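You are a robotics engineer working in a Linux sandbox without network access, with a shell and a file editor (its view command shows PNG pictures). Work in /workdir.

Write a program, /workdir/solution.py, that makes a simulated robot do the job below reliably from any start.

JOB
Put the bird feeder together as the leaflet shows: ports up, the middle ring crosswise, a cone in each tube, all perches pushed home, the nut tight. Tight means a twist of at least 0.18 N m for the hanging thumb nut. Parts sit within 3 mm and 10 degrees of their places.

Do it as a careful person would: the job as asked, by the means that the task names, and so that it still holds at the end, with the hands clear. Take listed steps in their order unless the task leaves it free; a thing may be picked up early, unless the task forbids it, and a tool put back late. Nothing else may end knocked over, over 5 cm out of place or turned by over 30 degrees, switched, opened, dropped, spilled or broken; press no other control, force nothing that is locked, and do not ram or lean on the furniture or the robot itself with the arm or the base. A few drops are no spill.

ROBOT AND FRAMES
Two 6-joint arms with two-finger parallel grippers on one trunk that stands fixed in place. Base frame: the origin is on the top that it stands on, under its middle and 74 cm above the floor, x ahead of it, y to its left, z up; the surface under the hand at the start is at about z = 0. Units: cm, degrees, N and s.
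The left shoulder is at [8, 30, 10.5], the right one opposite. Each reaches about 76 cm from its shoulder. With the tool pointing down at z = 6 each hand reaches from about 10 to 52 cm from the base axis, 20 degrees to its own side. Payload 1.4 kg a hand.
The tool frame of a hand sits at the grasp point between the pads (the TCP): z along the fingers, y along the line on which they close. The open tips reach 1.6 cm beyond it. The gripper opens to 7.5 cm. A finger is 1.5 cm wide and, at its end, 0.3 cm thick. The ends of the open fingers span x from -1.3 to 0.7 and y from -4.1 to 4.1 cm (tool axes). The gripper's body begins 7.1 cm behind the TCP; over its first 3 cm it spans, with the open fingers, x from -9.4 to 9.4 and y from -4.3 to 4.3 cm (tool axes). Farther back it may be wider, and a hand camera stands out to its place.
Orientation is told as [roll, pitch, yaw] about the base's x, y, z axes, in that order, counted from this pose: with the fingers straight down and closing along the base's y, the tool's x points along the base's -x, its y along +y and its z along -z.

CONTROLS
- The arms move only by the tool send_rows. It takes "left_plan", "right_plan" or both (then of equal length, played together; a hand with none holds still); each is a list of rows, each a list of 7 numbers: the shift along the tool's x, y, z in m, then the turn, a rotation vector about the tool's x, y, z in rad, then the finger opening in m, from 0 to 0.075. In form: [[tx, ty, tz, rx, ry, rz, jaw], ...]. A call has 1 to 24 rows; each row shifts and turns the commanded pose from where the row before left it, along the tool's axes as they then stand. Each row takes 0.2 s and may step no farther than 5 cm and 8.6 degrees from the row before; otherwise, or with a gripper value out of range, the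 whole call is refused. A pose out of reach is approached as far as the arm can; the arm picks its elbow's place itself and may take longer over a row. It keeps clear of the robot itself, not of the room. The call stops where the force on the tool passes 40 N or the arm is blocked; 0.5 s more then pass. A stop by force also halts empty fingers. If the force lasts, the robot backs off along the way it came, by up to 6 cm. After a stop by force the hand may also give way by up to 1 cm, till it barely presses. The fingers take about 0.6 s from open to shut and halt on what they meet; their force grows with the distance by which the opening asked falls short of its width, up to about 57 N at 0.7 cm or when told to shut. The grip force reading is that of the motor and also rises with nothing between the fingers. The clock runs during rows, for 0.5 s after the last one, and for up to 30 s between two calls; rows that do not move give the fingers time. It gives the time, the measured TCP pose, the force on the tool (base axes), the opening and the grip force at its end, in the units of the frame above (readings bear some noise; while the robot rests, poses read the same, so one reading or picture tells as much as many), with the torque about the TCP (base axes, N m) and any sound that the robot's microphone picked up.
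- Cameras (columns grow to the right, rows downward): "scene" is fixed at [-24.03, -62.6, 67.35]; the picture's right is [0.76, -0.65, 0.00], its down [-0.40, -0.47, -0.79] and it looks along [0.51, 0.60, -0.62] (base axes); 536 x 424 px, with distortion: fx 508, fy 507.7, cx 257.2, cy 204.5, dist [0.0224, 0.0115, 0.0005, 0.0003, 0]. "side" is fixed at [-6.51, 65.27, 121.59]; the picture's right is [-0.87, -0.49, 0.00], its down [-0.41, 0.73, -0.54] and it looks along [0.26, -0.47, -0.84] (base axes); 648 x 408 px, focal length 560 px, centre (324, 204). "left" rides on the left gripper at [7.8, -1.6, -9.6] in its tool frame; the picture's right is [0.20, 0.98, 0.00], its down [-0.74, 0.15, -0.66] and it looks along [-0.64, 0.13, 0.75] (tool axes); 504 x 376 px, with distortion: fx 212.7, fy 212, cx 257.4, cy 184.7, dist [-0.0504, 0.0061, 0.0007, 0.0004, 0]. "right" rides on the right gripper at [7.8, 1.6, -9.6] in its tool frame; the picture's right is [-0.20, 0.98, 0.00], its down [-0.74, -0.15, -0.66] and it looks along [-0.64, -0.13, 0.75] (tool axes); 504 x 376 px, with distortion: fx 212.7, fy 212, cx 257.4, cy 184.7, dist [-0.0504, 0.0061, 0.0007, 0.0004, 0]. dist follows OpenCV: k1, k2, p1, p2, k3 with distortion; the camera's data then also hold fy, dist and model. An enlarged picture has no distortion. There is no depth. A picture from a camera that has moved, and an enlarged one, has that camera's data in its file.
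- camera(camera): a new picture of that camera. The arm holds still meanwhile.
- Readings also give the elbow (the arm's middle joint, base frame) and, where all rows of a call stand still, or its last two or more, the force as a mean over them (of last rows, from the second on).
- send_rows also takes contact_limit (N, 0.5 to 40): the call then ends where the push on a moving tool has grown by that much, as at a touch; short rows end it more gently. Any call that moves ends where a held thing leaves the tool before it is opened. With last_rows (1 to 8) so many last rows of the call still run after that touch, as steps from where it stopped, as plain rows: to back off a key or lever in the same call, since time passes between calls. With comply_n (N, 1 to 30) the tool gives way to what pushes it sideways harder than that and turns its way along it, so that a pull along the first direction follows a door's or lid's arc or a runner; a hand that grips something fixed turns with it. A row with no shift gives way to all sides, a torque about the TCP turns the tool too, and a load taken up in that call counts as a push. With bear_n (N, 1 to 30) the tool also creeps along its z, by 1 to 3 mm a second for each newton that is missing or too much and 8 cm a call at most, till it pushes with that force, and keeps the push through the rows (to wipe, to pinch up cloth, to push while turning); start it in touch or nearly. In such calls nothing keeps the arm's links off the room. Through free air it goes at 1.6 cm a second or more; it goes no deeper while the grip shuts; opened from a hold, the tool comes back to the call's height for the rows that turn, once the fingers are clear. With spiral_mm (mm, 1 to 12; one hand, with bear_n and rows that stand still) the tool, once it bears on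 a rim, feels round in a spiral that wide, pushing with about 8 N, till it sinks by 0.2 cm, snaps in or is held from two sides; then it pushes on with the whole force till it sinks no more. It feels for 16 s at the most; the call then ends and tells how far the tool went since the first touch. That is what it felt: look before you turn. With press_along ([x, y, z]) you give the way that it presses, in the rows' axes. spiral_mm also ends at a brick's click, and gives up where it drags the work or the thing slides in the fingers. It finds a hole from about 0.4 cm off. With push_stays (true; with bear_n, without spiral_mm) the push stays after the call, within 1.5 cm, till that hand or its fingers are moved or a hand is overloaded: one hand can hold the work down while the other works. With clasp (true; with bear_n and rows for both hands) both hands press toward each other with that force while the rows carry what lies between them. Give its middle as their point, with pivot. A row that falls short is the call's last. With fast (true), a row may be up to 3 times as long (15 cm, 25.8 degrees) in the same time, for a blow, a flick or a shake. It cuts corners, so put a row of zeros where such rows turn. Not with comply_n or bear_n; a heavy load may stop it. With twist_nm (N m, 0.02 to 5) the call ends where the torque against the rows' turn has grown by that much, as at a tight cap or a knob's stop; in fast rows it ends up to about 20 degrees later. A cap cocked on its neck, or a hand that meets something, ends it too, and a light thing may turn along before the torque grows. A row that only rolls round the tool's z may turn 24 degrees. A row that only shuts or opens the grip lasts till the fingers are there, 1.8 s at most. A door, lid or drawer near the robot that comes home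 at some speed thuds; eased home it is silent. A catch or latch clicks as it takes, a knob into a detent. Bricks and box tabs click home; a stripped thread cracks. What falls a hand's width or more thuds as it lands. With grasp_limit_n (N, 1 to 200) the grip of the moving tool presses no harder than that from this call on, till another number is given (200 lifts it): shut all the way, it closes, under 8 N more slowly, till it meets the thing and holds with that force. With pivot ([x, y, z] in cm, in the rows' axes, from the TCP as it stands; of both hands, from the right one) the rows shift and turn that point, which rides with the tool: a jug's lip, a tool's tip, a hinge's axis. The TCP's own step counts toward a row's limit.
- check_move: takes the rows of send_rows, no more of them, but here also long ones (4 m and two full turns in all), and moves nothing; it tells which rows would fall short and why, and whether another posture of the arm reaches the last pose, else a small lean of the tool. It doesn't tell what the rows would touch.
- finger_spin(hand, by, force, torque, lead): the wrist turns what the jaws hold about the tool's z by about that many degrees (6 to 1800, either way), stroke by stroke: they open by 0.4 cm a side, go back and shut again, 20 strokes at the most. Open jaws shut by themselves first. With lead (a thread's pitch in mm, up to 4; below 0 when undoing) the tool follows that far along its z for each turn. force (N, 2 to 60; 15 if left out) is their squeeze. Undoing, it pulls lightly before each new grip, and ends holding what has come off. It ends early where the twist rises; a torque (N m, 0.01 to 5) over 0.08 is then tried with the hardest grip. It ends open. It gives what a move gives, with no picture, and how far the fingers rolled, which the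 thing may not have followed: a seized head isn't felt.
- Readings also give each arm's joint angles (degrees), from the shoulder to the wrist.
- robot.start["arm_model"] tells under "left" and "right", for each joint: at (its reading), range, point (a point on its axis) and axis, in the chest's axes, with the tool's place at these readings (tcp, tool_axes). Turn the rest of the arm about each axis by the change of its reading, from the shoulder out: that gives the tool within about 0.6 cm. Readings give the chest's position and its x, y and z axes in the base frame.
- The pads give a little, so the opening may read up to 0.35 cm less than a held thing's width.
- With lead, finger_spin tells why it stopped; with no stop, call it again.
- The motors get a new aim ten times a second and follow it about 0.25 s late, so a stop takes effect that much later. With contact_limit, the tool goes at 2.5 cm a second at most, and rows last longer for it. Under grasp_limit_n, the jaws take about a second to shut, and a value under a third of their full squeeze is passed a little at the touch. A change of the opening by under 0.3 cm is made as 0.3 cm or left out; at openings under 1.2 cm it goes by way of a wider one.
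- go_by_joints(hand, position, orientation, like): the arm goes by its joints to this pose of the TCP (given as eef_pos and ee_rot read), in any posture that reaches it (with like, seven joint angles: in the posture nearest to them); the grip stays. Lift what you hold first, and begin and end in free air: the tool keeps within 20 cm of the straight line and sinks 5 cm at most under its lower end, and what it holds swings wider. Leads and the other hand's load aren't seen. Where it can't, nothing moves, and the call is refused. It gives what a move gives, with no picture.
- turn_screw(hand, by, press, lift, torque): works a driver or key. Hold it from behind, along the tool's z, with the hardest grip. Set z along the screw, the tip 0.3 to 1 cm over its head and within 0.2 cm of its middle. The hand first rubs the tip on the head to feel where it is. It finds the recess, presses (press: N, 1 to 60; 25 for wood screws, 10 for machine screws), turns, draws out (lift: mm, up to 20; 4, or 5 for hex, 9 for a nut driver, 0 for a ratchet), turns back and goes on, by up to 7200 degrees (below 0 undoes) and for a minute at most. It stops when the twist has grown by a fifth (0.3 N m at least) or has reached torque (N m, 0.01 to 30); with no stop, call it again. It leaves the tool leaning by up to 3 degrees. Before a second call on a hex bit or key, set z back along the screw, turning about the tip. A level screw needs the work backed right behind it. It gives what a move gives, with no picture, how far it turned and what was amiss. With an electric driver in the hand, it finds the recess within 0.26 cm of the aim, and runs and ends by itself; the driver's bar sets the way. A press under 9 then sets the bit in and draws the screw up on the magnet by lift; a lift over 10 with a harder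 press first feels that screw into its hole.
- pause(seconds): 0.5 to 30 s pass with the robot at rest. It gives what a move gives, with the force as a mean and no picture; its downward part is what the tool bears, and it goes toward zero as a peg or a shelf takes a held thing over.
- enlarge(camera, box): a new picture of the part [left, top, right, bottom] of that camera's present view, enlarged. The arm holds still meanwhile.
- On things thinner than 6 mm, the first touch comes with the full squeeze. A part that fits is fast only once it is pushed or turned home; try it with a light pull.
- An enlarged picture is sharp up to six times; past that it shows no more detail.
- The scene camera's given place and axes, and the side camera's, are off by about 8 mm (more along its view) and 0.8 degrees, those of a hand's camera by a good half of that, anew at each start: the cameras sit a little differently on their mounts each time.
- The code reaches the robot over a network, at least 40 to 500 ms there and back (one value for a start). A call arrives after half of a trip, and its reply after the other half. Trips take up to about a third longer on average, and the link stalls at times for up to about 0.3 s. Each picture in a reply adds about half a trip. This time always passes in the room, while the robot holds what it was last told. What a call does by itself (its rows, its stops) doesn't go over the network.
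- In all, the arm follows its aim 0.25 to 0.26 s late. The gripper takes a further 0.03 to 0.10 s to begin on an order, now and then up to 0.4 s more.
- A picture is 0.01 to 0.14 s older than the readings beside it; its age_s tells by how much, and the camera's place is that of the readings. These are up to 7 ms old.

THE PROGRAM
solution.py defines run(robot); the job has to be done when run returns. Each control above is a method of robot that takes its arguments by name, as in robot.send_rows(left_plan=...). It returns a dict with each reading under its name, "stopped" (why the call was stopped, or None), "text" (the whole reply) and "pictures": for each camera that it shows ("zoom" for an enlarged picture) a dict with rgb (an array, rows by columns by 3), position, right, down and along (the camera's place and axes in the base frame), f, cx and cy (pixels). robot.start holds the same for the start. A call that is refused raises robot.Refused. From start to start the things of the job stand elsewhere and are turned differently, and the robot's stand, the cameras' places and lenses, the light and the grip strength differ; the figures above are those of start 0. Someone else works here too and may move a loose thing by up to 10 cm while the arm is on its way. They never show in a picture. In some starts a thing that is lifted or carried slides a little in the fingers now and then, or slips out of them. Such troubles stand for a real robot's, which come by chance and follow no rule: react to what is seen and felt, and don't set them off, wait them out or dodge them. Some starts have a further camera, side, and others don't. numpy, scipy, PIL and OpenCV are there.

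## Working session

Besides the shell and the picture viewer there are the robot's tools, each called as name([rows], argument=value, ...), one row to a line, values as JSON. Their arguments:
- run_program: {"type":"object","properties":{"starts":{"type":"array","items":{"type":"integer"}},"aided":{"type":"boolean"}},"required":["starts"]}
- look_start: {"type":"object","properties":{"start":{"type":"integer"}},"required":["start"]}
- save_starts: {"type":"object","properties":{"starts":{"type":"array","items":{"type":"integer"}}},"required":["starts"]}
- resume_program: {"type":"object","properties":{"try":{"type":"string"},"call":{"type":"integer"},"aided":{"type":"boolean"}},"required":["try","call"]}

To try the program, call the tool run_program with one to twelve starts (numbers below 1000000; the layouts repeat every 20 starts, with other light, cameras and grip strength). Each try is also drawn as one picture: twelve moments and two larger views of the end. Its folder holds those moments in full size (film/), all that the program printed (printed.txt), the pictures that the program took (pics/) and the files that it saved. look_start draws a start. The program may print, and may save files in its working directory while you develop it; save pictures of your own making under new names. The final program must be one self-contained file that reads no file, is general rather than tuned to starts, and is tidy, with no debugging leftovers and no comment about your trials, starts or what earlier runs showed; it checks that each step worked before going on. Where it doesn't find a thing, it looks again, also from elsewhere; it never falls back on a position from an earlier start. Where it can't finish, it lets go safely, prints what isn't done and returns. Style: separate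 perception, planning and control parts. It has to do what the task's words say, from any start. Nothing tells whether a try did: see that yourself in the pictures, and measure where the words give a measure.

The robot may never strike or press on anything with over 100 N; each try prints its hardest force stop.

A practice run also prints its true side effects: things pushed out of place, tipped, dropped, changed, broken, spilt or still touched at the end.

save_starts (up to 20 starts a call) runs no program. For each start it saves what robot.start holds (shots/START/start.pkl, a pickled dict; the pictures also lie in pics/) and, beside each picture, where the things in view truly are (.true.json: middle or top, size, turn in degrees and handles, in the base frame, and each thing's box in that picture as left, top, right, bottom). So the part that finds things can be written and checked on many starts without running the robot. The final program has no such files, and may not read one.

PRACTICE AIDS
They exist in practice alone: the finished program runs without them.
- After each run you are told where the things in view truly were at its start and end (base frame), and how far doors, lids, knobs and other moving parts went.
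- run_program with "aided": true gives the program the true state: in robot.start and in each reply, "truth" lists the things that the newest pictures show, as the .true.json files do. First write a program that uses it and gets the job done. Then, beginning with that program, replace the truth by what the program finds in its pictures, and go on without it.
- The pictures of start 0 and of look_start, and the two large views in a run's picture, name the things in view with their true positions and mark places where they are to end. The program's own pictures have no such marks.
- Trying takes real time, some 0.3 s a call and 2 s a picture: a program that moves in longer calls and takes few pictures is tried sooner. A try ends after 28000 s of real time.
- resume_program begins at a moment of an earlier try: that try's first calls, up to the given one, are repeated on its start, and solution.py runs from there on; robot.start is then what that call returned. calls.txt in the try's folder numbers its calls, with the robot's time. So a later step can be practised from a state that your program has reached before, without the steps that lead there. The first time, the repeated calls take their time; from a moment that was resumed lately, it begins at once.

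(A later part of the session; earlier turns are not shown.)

run_program(starts=[106,107,109,110,111,113,115,116,118,120,121,122], aided=true)

```text
start 106: the program ran to its end; ended at 5107 s after 3338 calls; force stops 0; side effects: none; picture: runs/030_start106/film.png
truly, at the start (base frame, cm): bird feeder base middle [26.0, -3.0, 12.4], turned -90.0 degrees; port ring middle [39.1, 34.7, 1.9], turned -90.0 degrees; yellow seed cone middle [39.0, 17.1, 1.7], turned -90.0 degrees; clear seed tube middle [39.1, 24.5, 2.3], turned -90.0 degrees; wooden perch middle [26.6, -27.3, 2.0], turned -90.0 degrees; wooden perch middle [26.6, -39.7, 2.0], turned -90.0 degrees; port ring middle [29.1, 34.7, 1.9], turned -90.0 degrees; yellow seed cone middle [29.0, 17.1, 1.7], turned -90.0 degrees; clear seed tube middle [29.1, 24.5, 2.3], turned -90.0 degrees; wooden perch middle [21.6, -27.3, 2.0], turned -90.0 degrees; wooden perch middle [21.6, -39.7, 2.0], turned -90.0 degrees; port ring middle [19.1, 34.7, 1.9], turned -90.0 degrees; yellow seed cone middle [19.0, 17.1, 1.7], turned -90.0 degrees; clear seed tube middle [19.1, 24.5, 2.3], turned -90.0 degrees; wooden perch middle [16.6, -27.3, 2.0], turned -90.0 degrees; wooden perch middle [16.6, -39.7, 2.0], turned -90.0 degrees
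truly, at the end (base frame, cm): bird feeder base middle [22.1, -8.1, 12.4], turned -90.0 degrees; port ring middle [22.1, -8.1, 3.5], turned 2.0 degrees; yellow seed cone middle [22.1, -8.1, 5.7], turned 149.0 degrees; clear seed tube middle [22.1, -8.1, 6.3], turned -82.0 degrees; wooden perch middle [22.4, -14.2, 8.5], turned 93.0 degrees; wooden perch middle [16.1, -8.4, 2.9], turned -178.0 degrees; port ring middle [30.4, 35.0, 3.2], turned -36.0 degrees; yellow seed cone middle [22.1, -8.1, 11.3], turned 169.0 degrees; clear seed tube middle [22.2, -8.2, 12.3], turned -81.0 degrees; wooden perch middle [28.2, -7.9, 2.9], turned 3.0 degrees; wooden perch middle [21.8, -2.1, 8.6], turned -88.0 degrees; port ring middle [22.1, -8.1, 9.1], turned -87.0 degrees; yellow seed cone middle [19.0, 17.1, 1.7], turned -90.0 degrees; clear seed tube middle [19.1, 24.5, 2.3], turned -90.0 degrees; wooden perch middle [16.6, -27.3, 2.0], turned -90.0 degrees; wooden perch middle [16.6, -39.7, 2.0], turned -90.0 degrees
== call 3330 trouble t=5092 real 7114
!! 2534 no ring to be found
!! 2941 no ring to be found
!! 3330 no ring to be found
!! GAVE UP no ring to be found
 ost ['ring']
!! 3330 no ring to be found
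== call 3330 trouble t=5092 real 7114
!! GAVE UP no ring to be found
END step 8
real 7128 cpu 831 calls 3338 pics 1213

start 107: the program ran to its end; ended at 3046 s after 1827 calls; force stops 0; side effects: none; picture: runs/030_start107/film.png
truly, at the start (base frame, cm): bird feeder base middle [31.0, -3.0, 12.4], turned -90.0 degrees; port ring middle [44.5, 34.7, 1.9], turned -90.0 degrees; yellow seed cone middle [44.5, 17.1, 1.7], turned -90.0 degrees; clear seed tube middle [44.5, 24.5, 2.3], turned -90.0 degrees; wooden perch middle [31.6, -27.3, 2.0], turned -90.0 degrees; wooden perch middle [31.6, -39.7, 2.0], turned -90.0 degrees; port ring middle [34.5, 34.7, 1.9], turned -90.0 degrees; yellow seed cone middle [34.5, 17.1, 1.7], turned -90.0 degrees; clear seed tube middle [34.5, 24.5, 2.3], turned -90.0 degrees; wooden perch middle [26.6, -27.3, 2.0], turned -90.0 degrees; wooden perch middle [26.6, -39.7, 2.0], turned -90.0 degrees; port ring middle [24.5, 34.7, 1.9], turned -90.0 degrees; yellow seed cone middle [24.5, 17.1, 1.7], turned -90.0 degrees; clear seed tube middle [24.5, 24.5, 2.3], turned -90.0 degrees; wooden perch middle [21.6, -27.3, 2.0], turned -90.0 degrees; wooden perch middle [21.6, -39.7, 2.0], turned -90.0 degrees
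truly, at the end (base frame, cm): bird feeder base middle [31.4, -3.6, 12.4], turned -88.0 degrees; port ring middle [31.4, -3.6, 9.1], turned -89.0 degrees; yellow seed cone middle [31.4, -3.7, 11.3], turned 173.0 degrees; clear seed tube middle [31.4, -3.6, 11.9], turned 170.0 degrees; wooden perch middle [31.3, 2.4, 8.5], turned 92.0 degrees; wooden perch middle [37.5, -3.4, 2.9], turned -178.0 degrees; port ring middle [31.5, -3.6, 3.5], turned -178.0 degrees; yellow seed cone middle [31.5, -3.7, 5.7], turned -172.0 degrees; clear seed tube middle [31.4, -3.7, 17.5], turned -83.0 degrees; wooden perch middle [25.4, -3.8, 2.9], turned 2.0 degrees; wooden perch middle [31.6, -9.7, 8.5], turned -89.0 degrees; port ring middle [31.5, -3.6, 14.7], turned 1.0 degrees; yellow seed cone middle [31.5, -3.7, 16.9], turned -164.0 degrees; clear seed tube middle [31.5, -3.7, 6.3], turned 165.0 degrees; wooden perch middle [37.5, -3.5, 14.1], turned -179.0 degrees; wooden perch middle [25.4, -3.8, 14.1], turned -178.0 degrees
== call 1803 step15 t=3006 real 6813
!! 745 the tube isn't where it was
!! 927 the base isn't where it was
!! 960 the right arm was stopped: stopped in row 2 (right hand): the arm was blocked; the commanded pose is no
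 6, 12.4], -88.0, 0)]
   stack [ 0.08 -0.04 -0.07  0.54  0.06  0.12] 0.53
== call 1803 step15 t=3006 real 6813
END step 15
real 6855 cpu 740 calls 1827 pics 625

start 109: the program ran to its end; ended at 2248 s after 1573 calls; force stops 0; side effects: none; picture: runs/030_start109/film.png
truly, at the start (base frame, cm): bird feeder base middle [31.0, -8.0, 12.4], turned -90.0 degrees; port ring middle [42.0, 31.2, 1.9], turned -90.0 degrees; yellow seed cone middle [42.2, 13.6, 1.7], turned -90.0 degrees; clear seed tube middle [42.1, 21.0, 2.3], turned -90.0 degrees; wooden perch middle [31.0, -34.6, 2.0], turned -95.0 degrees; wooden perch middle [30.0, -47.0, 2.0], turned -95.0 degrees; port ring middle [32.0, 31.1, 1.9], turned -90.0 degrees; yellow seed cone middle [32.2, 13.5, 1.7], turned -90.0 degrees; clear seed tube middle [32.1, 20.9, 2.3], turned -90.0 degrees; wooden perch middle [26.1, -34.2, 2.0], turned -95.0 degrees; wooden perch middle [25.0, -46.6, 2.0], turned -95.0 degrees; port ring middle [22.0, 31.0, 1.9], turned -90.0 degrees; yellow seed cone middle [22.2, 13.4, 1.7], turned -90.0 degrees; clear seed tube middle [22.1, 20.8, 2.3], turned -90.0 degrees; wooden perch middle [21.1, -33.8, 2.0], turned -95.0 degrees; wooden perch middle [20.1, -46.2, 2.0], turned -95.0 degrees
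truly, at the end (base frame, cm): bird feeder base middle [31.9, -6.5, 12.4], turned -100.0 degrees; port ring middle [32.0, -6.6, 9.1], turned -102.0 degrees; yellow seed cone middle [32.0, -6.5, 5.7], turned 163.0 degrees; clear seed tube middle [32.0, -6.6, 6.3], turned -106.0 degrees; wooden perch middle [37.9, -7.7, 2.9], turned -11.0 degrees; wooden perch middle [37.9, -7.8, 14.1], turned -12.0 degrees; port ring middle [32.0, -6.5, 3.5], turned 169.0 degrees; yellow seed cone middle [32.0, -6.5, 11.3], turned 154.0 degrees; clear seed tube middle [32.0, -6.6, 11.9], turned -76.0 degrees; wooden perch middle [26.0, -5.4, 2.9], turned -11.0 degrees; wooden perch middle [30.7, -12.5, 8.5], turned -102.0 degrees; port ring middle [32.0, -6.6, 14.7], turned 168.0 degrees; yellow seed cone middle [32.0, -6.5, 16.9], turned -171.0 degrees; clear seed tube middle [32.0, -6.6, 17.5], turned -69.0 degrees; wooden perch middle [26.0, -5.4, 14.1], turned 168.0 degrees; wooden perch middle [33.2, -0.7, 8.5], turned 78.0 degrees
== call 1556 step15 t=2225 real 5670
 e19 t=2221 real 5663
   stack [ 0.06  0.4  -0.32 -0.01 -0.13 -5.09] 0.50
== call 1556 step15 t=2225 real 5670
END step 15
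real 5697 cpu 654 calls 1573 pics 495

start 110: the program ran to its end; ended at 2490 s after 1861 calls; force stops 0; side effects: none; picture: runs/030_start110/film.png
truly, at the start (base frame, cm): bird feeder base middle [26.0, -3.0, 12.4], turned -90.0 degrees; port ring middle [39.5, 34.7, 1.9], turned -90.0 degrees; yellow seed cone middle [39.5, 17.1, 1.7], turned -90.0 degrees; clear seed tube middle [39.5, 24.5, 2.3], turned -90.0 degrees; wooden perch middle [26.6, -27.3, 2.0], turned -90.0 degrees; wooden perch middle [26.6, -39.7, 2.0], turned -90.0 degrees; port ring middle [29.5, 34.7, 1.9], turned -90.0 degrees; yellow seed cone middle [29.5, 17.1, 1.7], turned -90.0 degrees; clear seed tube middle [29.5, 24.5, 2.3], turned -90.0 degrees; wooden perch middle [21.6, -27.3, 2.0], turned -90.0 degrees; wooden perch middle [21.6, -39.7, 2.0], turned -90.0 degrees; port ring middle [19.5, 34.7, 1.9], turned -90.0 degrees; yellow seed cone middle [19.5, 17.1, 1.7], turned -90.0 degrees; clear seed tube middle [19.5, 24.5, 2.3], turned -90.0 degrees; wooden perch middle [16.6, -27.3, 2.0], turned -90.0 degrees; wooden perch middle [16.6, -39.7, 2.0], turned -90.0 degrees
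truly, at the end (base frame, cm): bird feeder base middle [26.3, -4.5, 12.4], turned -103.0 degrees; port ring middle [26.3, -4.5, 9.1], turned -106.0 degrees; yellow seed cone middle [26.3, -4.5, 5.7], turned 145.0 degrees; clear seed tube middle [26.3, -4.6, 6.3], turned -84.0 degrees; wooden perch middle [20.5, -3.0, 14.1], turned -15.0 degrees; wooden perch middle [24.7, -10.4, 8.5], turned -106.0 degrees; port ring middle [26.3, -4.6, 3.5], turned 165.0 degrees; yellow seed cone middle [26.3, -4.5, 11.3], turned 154.0 degrees; clear seed tube middle [26.3, -4.5, 11.9], turned -84.0 degrees; wooden perch middle [20.4, -3.0, 2.9], turned 165.0 degrees; wooden perch middle [32.1, -6.1, 2.9], turned -15.0 degrees; port ring middle [26.3, -4.5, 14.7], turned -15.0 degrees; yellow seed cone middle [26.3, -4.5, 16.9], turned -80.0 degrees; clear seed tube middle [26.3, -4.5, 17.5], turned -108.0 degrees; wooden perch middle [32.2, -6.0, 14.1], turned 165.0 degrees; wooden perch middle [27.9, 1.3, 8.5], turned 75.0 degrees
== call 1843 step15 t=2467 real 6185
!! 893 no part that is needed next can be grasped
 e19 t=2464 real 6181
   stack [ 0.18 -0.04 -0.4   0.34 -0.08  2.07] 0.46
== call 1843 step15 t=2467 real 6185
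END step 15
real 6215 cpu 766 calls 1861 pics 605

start 111: the program ran to its end; ended at 2702 s after 1795 calls; force stops 0; side effects: none; picture: runs/030_start111/film.png
truly, at the start (base frame, cm): bird feeder base middle [31.0, -8.0, 12.4], turned -90.0 degrees; port ring middle [44.1, 30.6, 1.9], turned -90.0 degrees; yellow seed cone middle [44.0, 13.0, 1.7], turned -90.0 degrees; clear seed tube middle [44.1, 20.4, 2.3], turned -90.0 degrees; wooden perch middle [29.4, -36.2, 2.0], turned -83.0 degrees; wooden perch middle [30.9, -48.5, 2.0], turned -83.0 degrees; port ring middle [34.1, 30.7, 1.9], turned -90.0 degrees; yellow seed cone middle [34.0, 13.1, 1.7], turned -90.0 degrees; clear seed tube middle [34.1, 20.5, 2.3], turned -90.0 degrees; wooden perch middle [24.4, -36.8, 2.0], turned -83.0 degrees; wooden perch middle [26.0, -49.1, 2.0], turned -83.0 degrees; port ring middle [24.1, 30.7, 1.9], turned -90.0 degrees; yellow seed cone middle [24.0, 13.1, 1.7], turned -90.0 degrees; clear seed tube middle [24.1, 20.5, 2.3], turned -90.0 degrees; wooden perch middle [19.4, -37.4, 2.0], turned -83.0 degrees; wooden perch middle [21.0, -49.7, 2.0], turned -83.0 degrees
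truly, at the end (base frame, cm): bird feeder base middle [31.4, -7.8, 12.4], turned -88.0 degrees; port ring middle [31.4, -7.8, 9.1], turned 91.0 degrees; yellow seed cone middle [31.3, -7.8, 16.9], turned 158.0 degrees; clear seed tube middle [31.3, -7.8, 11.9], turned -114.0 degrees; wooden perch middle [37.4, -7.5, 2.9], turned 3.0 degrees; wooden perch middle [31.2, -1.8, 8.5], turned 91.0 degrees; port ring middle [31.4, -7.8, 3.5], turned -177.0 degrees; yellow seed cone middle [31.4, -7.8, 5.7], turned 166.0 degrees; clear seed tube middle [31.3, -7.8, 17.5], turned -78.0 degrees; wooden perch middle [37.4, -7.8, 14.1], turned 0.0 degrees; wooden perch middle [31.5, -13.9, 8.5], turned -89.0 degrees; port ring middle [31.3, -7.8, 14.7], turned -179.0 degrees; yellow seed cone middle [31.4, -7.8, 11.3], turned -164.0 degrees; clear seed tube middle [31.4, -7.8, 6.3], turned -172.0 degrees; wooden perch middle [25.3, -7.9, 14.1], turned -179.0 degrees; wooden perch middle [25.3, -8.1, 2.9], turned -177.0 degrees
== call 1776 step15 t=2677 real 6336
!! 750 the fingers missed the tube
 8, 12.4], -88.0, 0)]
   stack [ 0.14 -0.11 -0.38 -0.56  0.09  0.31] 0.47
== call 1776 step15 t=2677 real 6336
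END step 15
real 6364 cpu 686 calls 1795 pics 584

start 113: the program ran to its end; ended at 3111 s after 2019 calls; force stops 0; side effects: none; picture: runs/030_start113/film.png
truly, at the start (base frame, cm): bird feeder base middle [31.0, 22.0, 12.4], turned -90.0 degrees; port ring middle [42.7, 59.7, 1.9], turned -91.0 degrees; yellow seed cone middle [42.6, 42.1, 1.7], turned -91.0 degrees; clear seed tube middle [42.6, 49.5, 2.3], turned -91.0 degrees; wooden perch middle [31.0, -4.8, 2.0], turned -93.0 degrees; wooden perch middle [30.4, -17.2, 2.0], turned -93.0 degrees; port ring middle [32.7, 59.8, 1.9], turned -91.0 degrees; yellow seed cone middle [32.6, 42.2, 1.7], turned -91.0 degrees; clear seed tube middle [32.6, 49.6, 2.3], turned -91.0 degrees; wooden perch middle [26.0, -4.6, 2.0], turned -93.0 degrees; wooden perch middle [25.4, -16.9, 2.0], turned -93.0 degrees; port ring middle [22.7, 59.9, 1.9], turned -91.0 degrees; yellow seed cone middle [22.6, 42.3, 1.7], turned -91.0 degrees; clear seed tube middle [22.6, 49.7, 2.3], turned -91.0 degrees; wooden perch middle [21.0, -4.3, 2.0], turned -93.0 degrees; wooden perch middle [20.4, -16.7, 2.0], turned -93.0 degrees
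truly, at the end (base frame, cm): bird feeder base middle [30.7, 21.9, 12.4], turned -93.0 degrees; port ring middle [30.8, 21.9, 14.7], turned 176.0 degrees; yellow seed cone middle [30.8, 21.9, 5.7], turned 147.0 degrees; clear seed tube middle [30.8, 21.9, 17.5], turned -161.0 degrees; wooden perch middle [24.7, 22.3, 14.1], turned -4.0 degrees; wooden perch middle [30.3, 15.8, 8.5], turned 85.0 degrees; port ring middle [30.7, 21.9, 3.5], turned 176.0 degrees; yellow seed cone middle [30.7, 21.9, 16.9], turned -166.0 degrees; clear seed tube middle [30.8, 21.9, 11.9], turned -82.0 degrees; wooden perch middle [37.5, 21.2, 2.1], turned 171.0 degrees; wooden perch middle [31.2, 27.9, 8.5], turned -94.0 degrees; port ring middle [30.7, 21.9, 9.1], turned 86.0 degrees; yellow seed cone middle [30.7, 21.9, 11.3], turned 169.0 degrees; clear seed tube middle [30.8, 21.9, 6.3], turned -85.0 degrees; wooden perch middle [24.7, 22.2, 2.9], turned -4.0 degrees; wooden perch middle [36.8, 21.4, 14.1], turned 175.0 degrees
== call 1999 step15 t=3084 real 7116
!! 205 no free way for the left arm
!! 281 no free way for the left arm
!! 655 the fingers missed the tube
 9, 12.4], -93.0, 0)]
   stack [ 0.13  0.06  0.15  0.24  0.18 -0.  ] 0.53
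== call 1999 step15 t=3084 real 7116
END step 15
real 7143 cpu 961 calls 2019 pics 663

start 115: the program ran to its end; ended at 3021 s after 2475 calls; force stops 0; side effects: none; picture: runs/030_start115/film.png
truly, at the start (base frame, cm): bird feeder base middle [26.0, -3.0, 12.4], turned -90.0 degrees; port ring middle [39.5, 34.7, 1.9], turned -90.0 degrees; yellow seed cone middle [39.5, 17.1, 1.7], turned -90.0 degrees; clear seed tube middle [39.5, 24.5, 2.3], turned -90.0 degrees; wooden perch middle [26.6, -27.3, 2.0], turned -90.0 degrees; wooden perch middle [26.6, -39.7, 2.0], turned -90.0 degrees; port ring middle [29.5, 34.7, 1.9], turned -90.0 degrees; yellow seed cone middle [29.5, 17.1, 1.7], turned -90.0 degrees; clear seed tube middle [29.5, 24.5, 2.3], turned -90.0 degrees; wooden perch middle [21.6, -27.3, 2.0], turned -90.0 degrees; wooden perch middle [21.6, -39.7, 2.0], turned -90.0 degrees; port ring middle [19.5, 34.7, 1.9], turned -90.0 degrees; yellow seed cone middle [19.5, 17.1, 1.7], turned -90.0 degrees; clear seed tube middle [19.5, 24.5, 2.3], turned -90.0 degrees; wooden perch middle [16.6, -27.3, 2.0], turned -90.0 degrees; wooden perch middle [16.6, -39.7, 2.0], turned -90.0 degrees
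truly, at the end (base frame, cm): bird feeder base middle [26.2, -3.3, 12.4], turned -90.0 degrees; port ring middle [26.2, -3.3, 9.1], turned -93.0 degrees; yellow seed cone middle [26.1, -3.3, 5.7], turned 167.0 degrees; clear seed tube middle [26.2, -3.3, 6.3], turned -109.0 degrees; wooden perch middle [32.2, -3.5, 2.9], turned 178.0 degrees; wooden perch middle [20.1, -3.1, 2.9], turned -2.0 degrees; port ring middle [26.1, -3.3, 3.5], turned -2.0 degrees; yellow seed cone middle [26.2, -3.3, 11.3], turned 159.0 degrees; clear seed tube middle [26.3, -3.3, 12.2], turned -66.0 degrees; wooden perch middle [26.5, 2.7, 8.5], turned 87.0 degrees; wooden perch middle [31.2, 4.5, 0.4], turned 147.0 degrees; port ring middle [36.3, 22.7, 1.9], turned 150.0 degrees; yellow seed cone middle [19.5, 17.1, 1.7], turned -90.0 degrees; clear seed tube middle [19.5, 24.5, 2.3], turned -90.0 degrees; wooden perch middle [31.0, 25.7, 1.4], turned -30.0 degrees; wooden perch middle [25.9, -9.3, 8.5], turned -93.0 degrees
== call 2455 trouble t=2996 real 5861
!! 2340 no part that is needed next can be grasped
!! 2404 no part that is needed next can be grasped
!! 2455 no part that is needed next can be grasped
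!! GAVE UP no part that is needed next can be grasped
   down 0.25 -0.5 [ 0.05  0.03 -0.01]
   down 0.05 0.8 [ 0.04 -0.02  0.02]
   down -0.1 5.3 [ 0.03 -0.04  0.15]
END step 8
real 5894 cpu 939 calls 2475 pics 916

start 116: the program ran to its end; ended at 2124 s after 1554 calls; force stops 0; side effects: none; picture: runs/030_start116/film.png
truly, at the start (base frame, cm): bird feeder base middle [31.0, -3.0, 12.4], turned -90.0 degrees; port ring middle [44.5, 34.7, 1.9], turned -90.0 degrees; yellow seed cone middle [44.5, 17.1, 1.7], turned -90.0 degrees; clear seed tube middle [44.5, 24.5, 2.3], turned -90.0 degrees; wooden perch middle [31.6, -27.3, 2.0], turned -90.0 degrees; wooden perch middle [31.6, -39.7, 2.0], turned -90.0 degrees; port ring middle [34.5, 34.7, 1.9], turned -90.0 degrees; yellow seed cone middle [34.5, 17.1, 1.7], turned -90.0 degrees; clear seed tube middle [34.5, 24.5, 2.3], turned -90.0 degrees; wooden perch middle [26.6, -27.3, 2.0], turned -90.0 degrees; wooden perch middle [26.6, -39.7, 2.0], turned -90.0 degrees; port ring middle [24.5, 34.7, 1.9], turned -90.0 degrees; yellow seed cone middle [24.5, 17.1, 1.7], turned -90.0 degrees; clear seed tube middle [24.5, 24.5, 2.3], turned -90.0 degrees; wooden perch middle [21.6, -27.3, 2.0], turned -90.0 degrees; wooden perch middle [21.6, -39.7, 2.0], turned -90.0 degrees
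truly, at the end (base frame, cm): bird feeder base middle [31.1, -2.8, 12.4], turned -99.0 degrees; port ring middle [31.2, -2.8, 9.1], turned 80.0 degrees; yellow seed cone middle [31.1, -2.8, 16.9], turned -164.0 degrees; clear seed tube middle [31.2, -2.8, 11.9], turned -174.0 degrees; wooden perch middle [25.2, -1.7, 3.0], turned 169.0 degrees; wooden perch middle [37.1, -3.9, 2.9], turned -9.0 degrees; port ring middle [31.2, -2.8, 3.5], turned 169.0 degrees; yellow seed cone middle [31.2, -2.8, 5.7], turned 159.0 degrees; clear seed tube middle [31.1, -2.8, 17.5], turned -99.0 degrees; wooden perch middle [32.2, 3.1, 8.5], turned 80.0 degrees; wooden perch middle [30.1, -8.8, 8.5], turned 80.0 degrees; port ring middle [31.1, -2.8, 14.7], turned -9.0 degrees; yellow seed cone middle [31.2, -2.8, 11.3], turned -162.0 degrees; clear seed tube middle [31.2, -2.8, 6.3], turned -177.0 degrees; wooden perch middle [25.2, -1.8, 14.1], turned 170.0 degrees; wooden perch middle [37.1, -3.8, 14.1], turned -10.0 degrees
== call 1532 step15 t=2097 real 5244
 8, 12.4], -99.0, 0)]
   stack [ 0.28  0.39  0.07  0.39  0.14 -6.06] 0.58
== call 1532 step15 t=2097 real 5244
END step 15
real 5276 cpu 593 calls 1554 pics 513

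start 118: the program ran to its end; ended at 3289 s after 2265 calls; force stops 0; side effects: none; picture: runs/030_start118/film.png
truly, at the start (base frame, cm): bird feeder base middle [26.0, -3.0, 12.4], turned -90.0 degrees; port ring middle [39.5, 34.7, 1.9], turned -90.0 degrees; yellow seed cone middle [39.5, 17.1, 1.7], turned -90.0 degrees; clear seed tube middle [39.5, 24.5, 2.3], turned -90.0 degrees; wooden perch middle [26.6, -27.3, 2.0], turned -90.0 degrees; wooden perch middle [26.6, -39.7, 2.0], turned -90.0 degrees; port ring middle [29.5, 34.7, 1.9], turned -90.0 degrees; yellow seed cone middle [29.5, 17.1, 1.7], turned -90.0 degrees; clear seed tube middle [29.5, 24.5, 2.3], turned -90.0 degrees; wooden perch middle [21.6, -27.3, 2.0], turned -90.0 degrees; wooden perch middle [21.6, -39.7, 2.0], turned -90.0 degrees; port ring middle [19.5, 34.7, 1.9], turned -90.0 degrees; yellow seed cone middle [19.5, 17.1, 1.7], turned -90.0 degrees; clear seed tube middle [19.5, 24.5, 2.3], turned -90.0 degrees; wooden perch middle [16.6, -27.3, 2.0], turned -90.0 degrees; wooden perch middle [16.6, -39.7, 2.0], turned -90.0 degrees
truly, at the end (base frame, cm): bird feeder base middle [26.6, -3.2, 12.4], turned -97.0 degrees; port ring middle [26.6, -3.2, 9.1], turned 80.0 degrees; yellow seed cone middle [26.7, -3.2, 5.7], turned 162.0 degrees; clear seed tube middle [26.6, -3.2, 6.3], turned -101.0 degrees; wooden perch middle [27.6, 2.8, 8.5], turned -100.0 degrees; wooden perch middle [32.6, -4.2, 3.0], turned 170.0 degrees; port ring middle [26.6, -3.2, 3.5], turned 170.0 degrees; yellow seed cone middle [26.6, -3.2, 11.3], turned 168.0 degrees; clear seed tube middle [26.6, -3.2, 17.5], turned -108.0 degrees; wooden perch middle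 [32.6, -3.9, 14.1], turned -7.0 degrees; wooden perch middle [20.7, -2.2, 2.9], turned -10.0 degrees; port ring middle [26.6, -3.2, 14.7], turned -7.0 degrees; yellow seed cone middle [26.6, -3.2, 16.9], turned -89.0 degrees; clear seed tube middle [26.6, -3.2, 11.9], turned -148.0 degrees; wooden perch middle [20.6, -2.4, 14.1], turned 173.0 degrees; wooden perch middle [25.6, -9.2, 8.5], turned -100.0 degrees
== call 2247 step15 t=3260 real 6988
!! 1456 the right arm was stopped: stopped in row 4 (right hand): the held thing left the tool; the commanded
!! 1647 the nut and the rod aren't to be seen together
!! 1653 the right arm was stopped: stopped in row 8 (right hand): the held thing left the tool; the commanded
!! 1867 the left arm was stopped: out of reach
 2, 12.4], -97.0, 0)]
   stack [ 0.03  0.42 -0.17  0.07  0.35 -5.9 ] 0.50
== call 2247 step15 t=3260 real 6988
END step 15
real 7018 cpu 868 calls 2265 pics 774

start 120: the program ran to its end; ended at 3990 s after 3467 calls; force stops 0; side effects: none; picture: runs/030_start120/film.png
truly, at the start (base frame, cm): bird feeder base middle [31.0, -3.0, 12.4], turned -90.0 degrees; port ring middle [44.1, 35.0, 1.9], turned -90.0 degrees; yellow seed cone middle [44.1, 17.4, 1.7], turned -90.0 degrees; clear seed tube middle [44.1, 24.8, 2.3], turned -90.0 degrees; wooden perch middle [30.4, -27.3, 2.0], turned -90.0 degrees; wooden perch middle [30.4, -39.7, 2.0], turned -90.0 degrees; port ring middle [34.1, 35.0, 1.9], turned -90.0 degrees; yellow seed cone middle [34.1, 17.4, 1.7], turned -90.0 degrees; clear seed tube middle [34.1, 24.8, 2.3], turned -90.0 degrees; wooden perch middle [25.4, -27.3, 2.0], turned -90.0 degrees; wooden perch middle [25.4, -39.7, 2.0], turned -90.0 degrees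; port ring middle [24.1, 35.0, 1.9], turned -90.0 degrees; yellow seed cone middle [24.1, 17.4, 1.7], turned -90.0 degrees; clear seed tube middle [24.1, 24.8, 2.3], turned -90.0 degrees; wooden perch middle [20.4, -27.3, 2.0], turned -90.0 degrees; wooden perch middle [20.4, -39.7, 2.0], turned -90.0 degrees
truly, at the end (base frame, cm): bird feeder base middle [31.0, -3.1, 12.4], turned -89.0 degrees; port ring middle [31.0, -3.2, 9.1], turned 93.0 degrees; yellow seed cone middle [31.0, -3.1, 11.3], turned 158.0 degrees; clear seed tube middle [31.0, -3.2, 12.2], turned -123.0 degrees; wooden perch middle [24.9, -3.5, 3.0], turned 3.0 degrees; wooden perch middle [31.3, -9.2, 8.5], turned -88.0 degrees; port ring middle [39.3, 35.0, 3.3], turned -82.0 degrees; yellow seed cone middle [31.0, -3.2, 5.7], turned 176.0 degrees; clear seed tube middle [31.0, -3.2, 6.3], turned -69.0 degrees; wooden perch middle [25.1, -27.3, 2.0], turned -90.0 degrees; wooden perch middle [30.7, 2.9, 8.5], turned 92.0 degrees; port ring middle [31.0, -3.1, 3.5], turned -176.0 degrees; yellow seed cone middle [24.0, 17.4, 1.7], turned -90.0 degrees; clear seed tube middle [23.9, 24.8, 2.3], turned -90.0 degrees; wooden perch middle [37.0, -2.8, 2.9], turned -177.0 degrees; wooden perch middle [20.1, -39.7, 2.0], turned -90.0 degrees
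== call 3459 trouble t=3978 real 6567
!! 2612 no ring to be found
!! 3048 no ring to be found
!! 3459 no ring to be found
!! GAVE UP no ring to be found
 ost ['ring']
!! 3459 no ring to be found
== call 3459 trouble t=3978 real 6567
!! GAVE UP no ring to be found
END step 8
real 6578 cpu 949 calls 3467 pics 1299

start 121: the program ran to its end; ended at 3285 s after 2007 calls; force stops 0; side effects: none; picture: runs/030_start121/film.png
truly, at the start (base frame, cm): bird feeder base middle [31.0, -8.0, 12.4], turned -90.0 degrees; port ring middle [43.2, 30.2, 1.9], turned -92.0 degrees; yellow seed cone middle [42.7, 12.6, 1.7], turned -92.0 degrees; clear seed tube middle [42.9, 20.0, 2.3], turned -92.0 degrees; wooden perch middle [32.8, -36.6, 2.0], turned -96.0 degrees; wooden perch middle [31.5, -48.9, 2.0], turned -96.0 degrees; port ring middle [33.2, 30.5, 1.9], turned -92.0 degrees; yellow seed cone middle [32.7, 12.9, 1.7], turned -92.0 degrees; clear seed tube middle [32.9, 20.3, 2.3], turned -92.0 degrees; wooden perch middle [27.8, -36.1, 2.0], turned -96.0 degrees; wooden perch middle [26.5, -48.4, 2.0], turned -96.0 degrees; port ring middle [23.2, 30.8, 1.9], turned -92.0 degrees; yellow seed cone middle [22.7, 13.2, 1.7], turned -92.0 degrees; clear seed tube middle [22.9, 20.6, 2.3], turned -92.0 degrees; wooden perch middle [22.8, -35.6, 2.0], turned -96.0 degrees; wooden perch middle [21.6, -47.9, 2.0], turned -96.0 degrees
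truly, at the end (base frame, cm): bird feeder base middle [31.2, -8.4, 12.4], turned -89.0 degrees; port ring middle [31.2, -8.4, 14.7], turned 0.0 degrees; yellow seed cone middle [31.2, -8.4, 16.9], turned -163.0 degrees; clear seed tube middle [31.2, -8.4, 11.9], turned -72.0 degrees; wooden perch middle [25.2, -8.4, 14.1], turned 180.0 degrees; wooden perch middle [25.2, -8.3, 2.9], turned 179.0 degrees; port ring middle [31.3, -8.4, 3.5], turned 179.0 degrees; yellow seed cone middle [31.3, -8.4, 5.7], turned 161.0 degrees; clear seed tube middle [31.2, -8.4, 17.5], turned -71.0 degrees; wooden perch middle [31.2, -14.5, 8.5], turned 89.0 degrees; wooden perch middle [37.5, -8.5, 2.9], turned -1.0 degrees; port ring middle [31.2, -8.4, 9.1], turned -90.0 degrees; yellow seed cone middle [31.2, -8.4, 11.3], turned -157.0 degrees; clear seed tube middle [31.3, -8.4, 6.3], turned 179.0 degrees; wooden perch middle [37.3, -8.4, 14.1], turned 0.0 degrees; wooden perch middle [31.3, -2.4, 8.5], turned 89.0 degrees
== call 1988 step15 t=3255 real 7119
!! 735 the left arm was stopped: stopped in row 3 (left hand): the held thing left the tool; the commanded pos
!! 1635 the left arm was stopped: out of reach
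 4, 12.4], -89.0, 0)]
   stack [ 0.07 -0.08  0.06 -0.02  0.05  0.49] 0.54
== call 1988 step15 t=3255 real 7119
END step 15
real 7146 cpu 904 calls 2007 pics 670

start 122: the program ran to its end; ended at 4573 s after 3692 calls; force stops 0; side effects: none; picture: runs/030_start122/film.png
truly, at the start (base frame, cm): bird feeder base middle [26.0, -8.0, 12.4], turned -90.0 degrees; port ring middle [38.4, 31.2, 1.9], turned -88.0 degrees; yellow seed cone middle [38.9, 13.6, 1.7], turned -88.0 degrees; clear seed tube middle [38.7, 21.0, 2.3], turned -88.0 degrees; wooden perch middle [26.6, -32.3, 2.0], turned -90.0 degrees; wooden perch middle [26.6, -44.7, 2.0], turned -90.0 degrees; port ring middle [28.4, 31.0, 1.9], turned -88.0 degrees; yellow seed cone middle [28.9, 13.4, 1.7], turned -88.0 degrees; clear seed tube middle [28.7, 20.8, 2.3], turned -88.0 degrees; wooden perch middle [21.6, -32.3, 2.0], turned -90.0 degrees; wooden perch middle [21.6, -44.7, 2.0], turned -90.0 degrees; port ring middle [18.4, 30.7, 1.9], turned -88.0 degrees; yellow seed cone middle [18.9, 13.1, 1.7], turned -88.0 degrees; clear seed tube middle [18.7, 20.5, 2.3], turned -88.0 degrees; wooden perch middle [16.6, -32.3, 2.0], turned -90.0 degrees; wooden perch middle [16.6, -44.7, 2.0], turned -90.0 degrees
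truly, at the end (base frame, cm): bird feeder base middle [26.2, -7.9, 12.4], turned -90.0 degrees; port ring middle [26.1, -7.9, 9.1], turned 89.0 degrees; yellow seed cone middle [26.2, -7.9, 5.7], turned 168.0 degrees; clear seed tube middle [26.1, -7.8, 12.2], turned 153.0 degrees; wooden perch middle [32.2, -8.0, 3.0], turned -1.0 degrees; wooden perch middle [33.7, -10.0, 4.3], turned 28.0 degrees; port ring middle [26.2, -7.9, 3.5], turned 179.0 degrees; yellow seed cone middle [26.1, -7.9, 11.3], turned -169.0 degrees; clear seed tube middle [26.2, -7.9, 6.3], turned -70.0 degrees; wooden perch middle [20.1, -7.8, 3.0], turned 179.0 degrees; wooden perch middle [26.3, -1.8, 8.5], turned 88.0 degrees; port ring middle [28.2, -12.2, 3.2], turned 26.0 degrees; yellow seed cone middle [18.9, 13.1, 1.7], turned -88.0 degrees; clear seed tube middle [18.7, 20.5, 2.3], turned -88.0 degrees; wooden perch middle [23.0, -15.2, 2.1], turned -157.0 degrees; wooden perch middle [26.0, -13.9, 8.5], turned -91.0 degrees
== call 3684 trouble t=4558 real 7515
!! 2585 no ring to be found
!! 3016 no ring to be found
!! 3684 no perch to be found
!! GAVE UP no perch to be found
  'perch']
!! 3684 no perch to be found
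== call 3684 trouble t=4558 real 7515
!! GAVE UP no perch to be found
END step 8
real 7525 cpu 1193 calls 3692 pics 1348
```

```bash
cd /workdir; cd runs; for s in 106 107 110 111 113 115 118 120 121 122; do echo "--- $s"; grep -E '^!!|thud|ASTRAY' 030_start$s/dev.txt | cut -c1-170 | head -9; done
```

```text
--- 106
!! 40 the base has been moved
!! 217 the left arm was stopped: stopped in row 4 (left hand): the held thing left the tool; the commanded pose is now the measured one
!! 1365 no ring to be found
!! 1743 no ring to be found
!! 2140 no ring to be found
!! 2534 no ring to be found
!! 2941 no ring to be found
!! 3330 no ring to be found
!! GAVE UP no ring to be found
--- 107
!! 745 the tube isn't where it was
!! 927 the base isn't where it was
!! 960 the right arm was stopped: stopped in row 2 (right hand): the arm was blocked; the commanded pose is now the measured one
--- 110
!! 893 no part that is needed next can be grasped
--- 111
   ASTRAY 745 left [-0.38  0.35 -0.73  1.74  1.89  0.75]
   ASTRAY 746 left [-0.57  0.34 -0.62  0.96  2.44  1.17]
   ASTRAY 747 left [-0.5   0.25 -0.43  1.01  2.46  0.7 ]
!! 750 the fingers missed the tube
   ASTRAY 752 left [ 1.02 -0.57  1.66 -3.39 -6.71 -2.53]
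--- 113
!! 205 no free way for the left arm
!! 281 no free way for the left arm
!! 655 the fingers missed the tube
--- 115
!! 362 a ring doesn't stand there with both its perches
!! 648 the right arm was stopped: stopped in row 4 (right hand): the held thing left the tool; the commanded pose is now the measured one
!! 1021 the left arm was stopped: stopped in row 4 (left hand): the held thing left the tool; the commanded pose is now the measured one
!! 1583 no part that is needed next can be grasped
!! 1998 no perch to be found
!! 2051 the perch isn't where it was
!! 2340 no part that is needed next can be grasped
!! 2404 no part that is needed next can be grasped
!! 2455 no part that is needed next can be grasped
--- 118
!! 1456 the right arm was stopped: stopped in row 4 (right hand): the held thing left the tool; the commanded pose is now the measured one
!! 1647 the nut and the rod aren't to be seen together
   [1652] right heard: thud | stopped in row 8 (right hand): the held thing left the tool; the commanded pose is now the measured one
!! 1653 the right arm was stopped: stopped in row 8 (right hand): the held thing left the tool; the commanded pose is now the measured one
!! 1867 the left arm was stopped: out of reach
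--- 120
!! 200 the left arm was stopped: stopped in row 1 (left hand): the held thing left the tool; the commanded pose is now the measured one
!! 708 the left hand has come down on something
!! 1472 no ring to be found
!! 1654 a ring doesn't stand there with both its perches
!! 2193 no ring to be found
!! 2612 no ring to be found
!! 3048 no ring to be found
!! 3459 no ring to be found
!! GAVE UP no ring to be found
--- 121
!! 735 the left arm was stopped: stopped in row 3 (left hand): the held thing left the tool; the commanded pose is now the measured one
!! 1635 the left arm was stopped: out of reach
--- 122
!! 473 the tube isn't where it was
   [1239] right heard: thud | stopped in row 1 (right hand): the held thing left the tool; the commanded pose is now the measured one
!! 1240 the right arm was stopped: stopped in row 1 (right hand): the held thing left the tool; the commanded pose is now the measured one
!! 1762 no ring to be found
!! 2188 no ring to be found
!! 2585 no ring to be found
!! 3016 no ring to be found
!! 3684 no perch to be found
!! GAVE UP no perch to be found
```

```bash
cd /workdir/runs; for s in 106:217 120:200 122:1240; do r=030_start${s%:*}; c=${s#*:}; echo "--- $r"; grep -B7 "^!! $c " $r/dev.txt | cut -c1-150; done; echo --- 115; grep -B22 "^!! 362 " 030_start115/dev.txt | grep -v -E "climb|relate" | cut -c1-150; for s in 113 121; do echo --- $s; awk '/step2 /,/step3 /' 030_start$s/dev.txt | grep -E "rel \[|depth|most|perch\?|!!|held perch" | head -40 | cut -c1-120; done; grep -h "perch?" 030*/dev.txt | awk '$2>0.15' | sort -k2 -n | awk '{printf "%s/%s ",$2,$3}'
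```

```text
--- 030_start106
   climb lookout [ 0.7   0.7   0.69 -1.3 ] [-2.  7. -2. 46. 34. 14. 23. 30.]
   stack [-0.04 -0.01  0.07 -0.25 -0.06 -0.02] 0.55
   yaw [20.55 -7.93  0.07] 0.55 [(-30, 0.48), (-2, 0.66), (-1, 0.66), (-1, 0.66), (-1, 0.66), (2, 0.63)]
== call 202 step2 t=310 real 715
   fetch left 0.89
   lying ring [ 0.12  0.06  0.21  0.03 -0.08  0.36] 0.65/0.96
   [215] left stopped in row 4 (left hand): the held thing left the tool; the commanded pose is now the measured one
!! 217 the left arm was stopped: stopped in row 4 (left hand): the held thing left the tool; the commanded pose is now the measured one
--- 030_start120
   lying ring [0.01 0.06 0.02 0.07 0.03 0.38] 0.66/0.94
   held ring [-0.11  0.03 -0.07 -0.23 -0.05  0.01] 0.64/0.94 5.64
   fetch right 0.27
   lying perch [-0.05  0.03 -0.07 -0.01 -0.   -0.03] 0.96/0.78
   held perch [-0.13  0.    0.36  0.36  4.2   1.2 ] 0.74/0.47 0.69
   climb meeting [0.68 0.67 0.7  0.35] [ 27.  14.  23.  16.  59. -11.   4.]
   [199] left stopped in row 1 (left hand): the held thing left the tool; the commanded pose is now the measured one
!! 200 the left arm was stopped: stopped in row 1 (left hand): the held thing left the tool; the commanded pose is now the measured one
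--- 030_start122
   perch? 0.7 0.49
   ways 18 0.88 right 0
   handiest right 0.75 0
   climb sidestep [1.72 1.72 1.69 1.65] [-0. -0. -0.  0.  0.  0.]
   lying ring [0.07 0.06 0.24 0.27 0.01 0.06] 0.61/0.55
   held ring [ 0.04 -0.07  0.16  0.95  1.32  0.87] 0.53/0.52 5.48
   [1239] right heard: thud | stopped in row 1 (right hand): the held thing left the tool; the commanded pose is now the measured one
!! 1240 the right arm was stopped: stopped in row 1 (right hand): the held thing left the tool; the commanded pose is now the measured one
--- 115
   held perch [-0.02  0.05 -0.05  0.45  0.03 -0.13] 0.89/0.54 0.68
   held ring [ 0.04 -0.02 -0.02  0.35  0.32 -0.21] 0.68/0.37 5.62
   rel [ 0.2  -0.12  1.2 ] [0.67 0.49]
   rel [ 0.01  0.06 -0.49] [-0.02 -0.81]
   most 25
   depth 0.57 0.77 1.47
   ways 19 0.86 left -4
   held ring [-0.03  0.02  0.02 -0.28 -0.22  0.15] 0.71/0.64 5.62
   down 0.5 1.0 [ 0.08 -0.12  0.09]
   down 0.25 0.5 [ 0.12 -0.01  0.14]
   down 0.05 1.5 [ 0.05 -0.05  0.1 ]
   down -0.1 1.4 [ 0.1  -0.06  0.14]
   lying ring [ 0.15 -0.08  0.06 -0.03 -0.02 -0.13] 0.62/0.47
   perch? 0.07 0.69
   perch? 0.58 0.67
!! 362 a ring doesn't stand there with both its perches
--- 113
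   held perch [ 0.08 -0.06 -0.54  0.76  3.18 -0.5 ] 0.79/0.42 0.68
!! 205 no free way for the left arm
   held perch [ 0.07 -0.06 -0.53  0.77  3.07 -0.44] 0.80/0.41 0.68
   held perch [ 0.09 -0.06 -0.33  0.18  1.98 -0.26] 0.81/0.47 0.68
!! 281 no free way for the left arm
   held perch [ 0.12 -0.05 -0.41  0.51  2.65 -0.15] 0.82/0.45 0.68
   held perch [ 0.03 -0.06 -0.39  0.32  1.99 -0.33] 0.76/0.44 0.68
   rel [ 0.19 -0.18  1.28] [-0.89  1.15]
   rel [-0.01 -0.02 -0.44] [ 0.69 -0.08]
   most 25
   depth 0.62 0.64 1.47
   held perch [ 0.09 -0.06 -0.41  0.57  2.06 -0.4 ] 0.84/0.47 0.68
   rel [0.14 0.04 1.46] [-2.09  0.83]
   rel [-0.08 -0.05 -1.43] [ 0.56 -2.57]
   rel [ 0.08 -0.11  0.7 ] [0.38 0.24]
   rel [-0.04 -0.05 -1.43] [-0.09 -2.15]
   rel [-0.08 -0.04  0.75] [0.06 0.37]
   rel [-0.03 -0.06 -1.42] [ 0.57 -2.44]
   most 25
   depth 0.59 0.69 1.43
   perch? 0.48 0.64
   perch? 0.42 0.59
   rel [-0.36 -0.03 25.84] [0.43 0.03]
   rel [ 0.03 -0.02 25.16] [0.26 0.08]
   rel [-0.07  0.08 23.59] [0.48 0.07]
--- 121
   held perch [-0.06 -0.03 -0.05  0.23  0.63  0.55] 0.85/0.44 0.68
   rel [0.26 0.2  1.53] [-0.58  1.41]
   rel [-0.04 -0.07  0.72] [-0.17 -0.19]
   rel [-0.05 -0.09 -0.56] [-0.05 -1.56]
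   most 25
   depth 0.66 0.75 1.47
   held perch [-0.02 -0.01 -0.03  0.15  0.84  0.23] 0.76/0.40 0.68
   rel [0.32 0.21 1.41] [-0.39  0.94]
   rel [0.05 0.03 0.76] [0.09 0.37]
   rel [-0.03  0.03 -1.43] [2.02 1.01]
   rel [0.07 0.02 0.74] [-0.61 -0.57]
   rel [-0.04  0.01 -1.43] [1.62 1.05]
   rel [-0.09 -0.04  0.72] [-0.29 -0.25]
   rel [-0.04  0.01 -1.63] [1.86 1.93]
   most 25
   depth 0.58 0.74 1.39
   perch? 0.7 0.71
   perch? 0.71 0.66
   rel [-0.07 -0.18 25.82] [ 0.44 -0.47]
   rel [-0.02  0.12 25.22] [-0.15 -0.26]
   rel [-0.04 -0.08 23.4 ] [ 0.21 -0.5 ]
0.32/0.5 0.38/0.48 0.39/0.65 0.42/0.17 0.42/0.59 0.42/0.68 0.45/0.39 0.47/0.05 0.48/0.64 0.49/0.68 0.5/0.5 0.5/0.7 0.51/0.61 0.51/0.7 0.54/0.59 0.55/0.68 0.56/0.66 0.57/0.63 0.57/0.75 0.58/0.67 0.58/0.68 0.59/0.66 0.59/0.69 0.6/0.71 0.61/0.62 0.61/0.66 0.61/0.69 0.61/0.7 0.62/0.52 0.63/0.68 0.63/0.69 0.64/0.71 0.65/0.57 0.65/0.7 0.66/0.67 0.67/0.69 0.67/0.74 0.68/0.65 0.68/0.74 0.68/0.77 0.69/0.62 0.69/0.64 0.69/0.71 0.7/0.49 0.7/0.68 0.7/0.71 0.71/0.66 0.71/0.69 0.72/0.63 0.72/0.74 0.73/0.6 0.73/0.69 0.73/0.71 0.73/0.74 0.74/0.67 0.75/0.66 0.76/0.63 0.76/0.72 0.76/0.72 0.77/0.61 0.77/0.64 0.77/0.7 0.77/0.7 0.77/0.71 0.78/0.58 0.78/0.73 0.78/0.76 0.79/0.65 0.79/0.74 0.8/0.73 0.81/0.67 0.81/0.72 0.81/0.72 0.81/0.75 0.82/0.75 0.84/0.73 0.85/0.64 0.87/0.64 
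```

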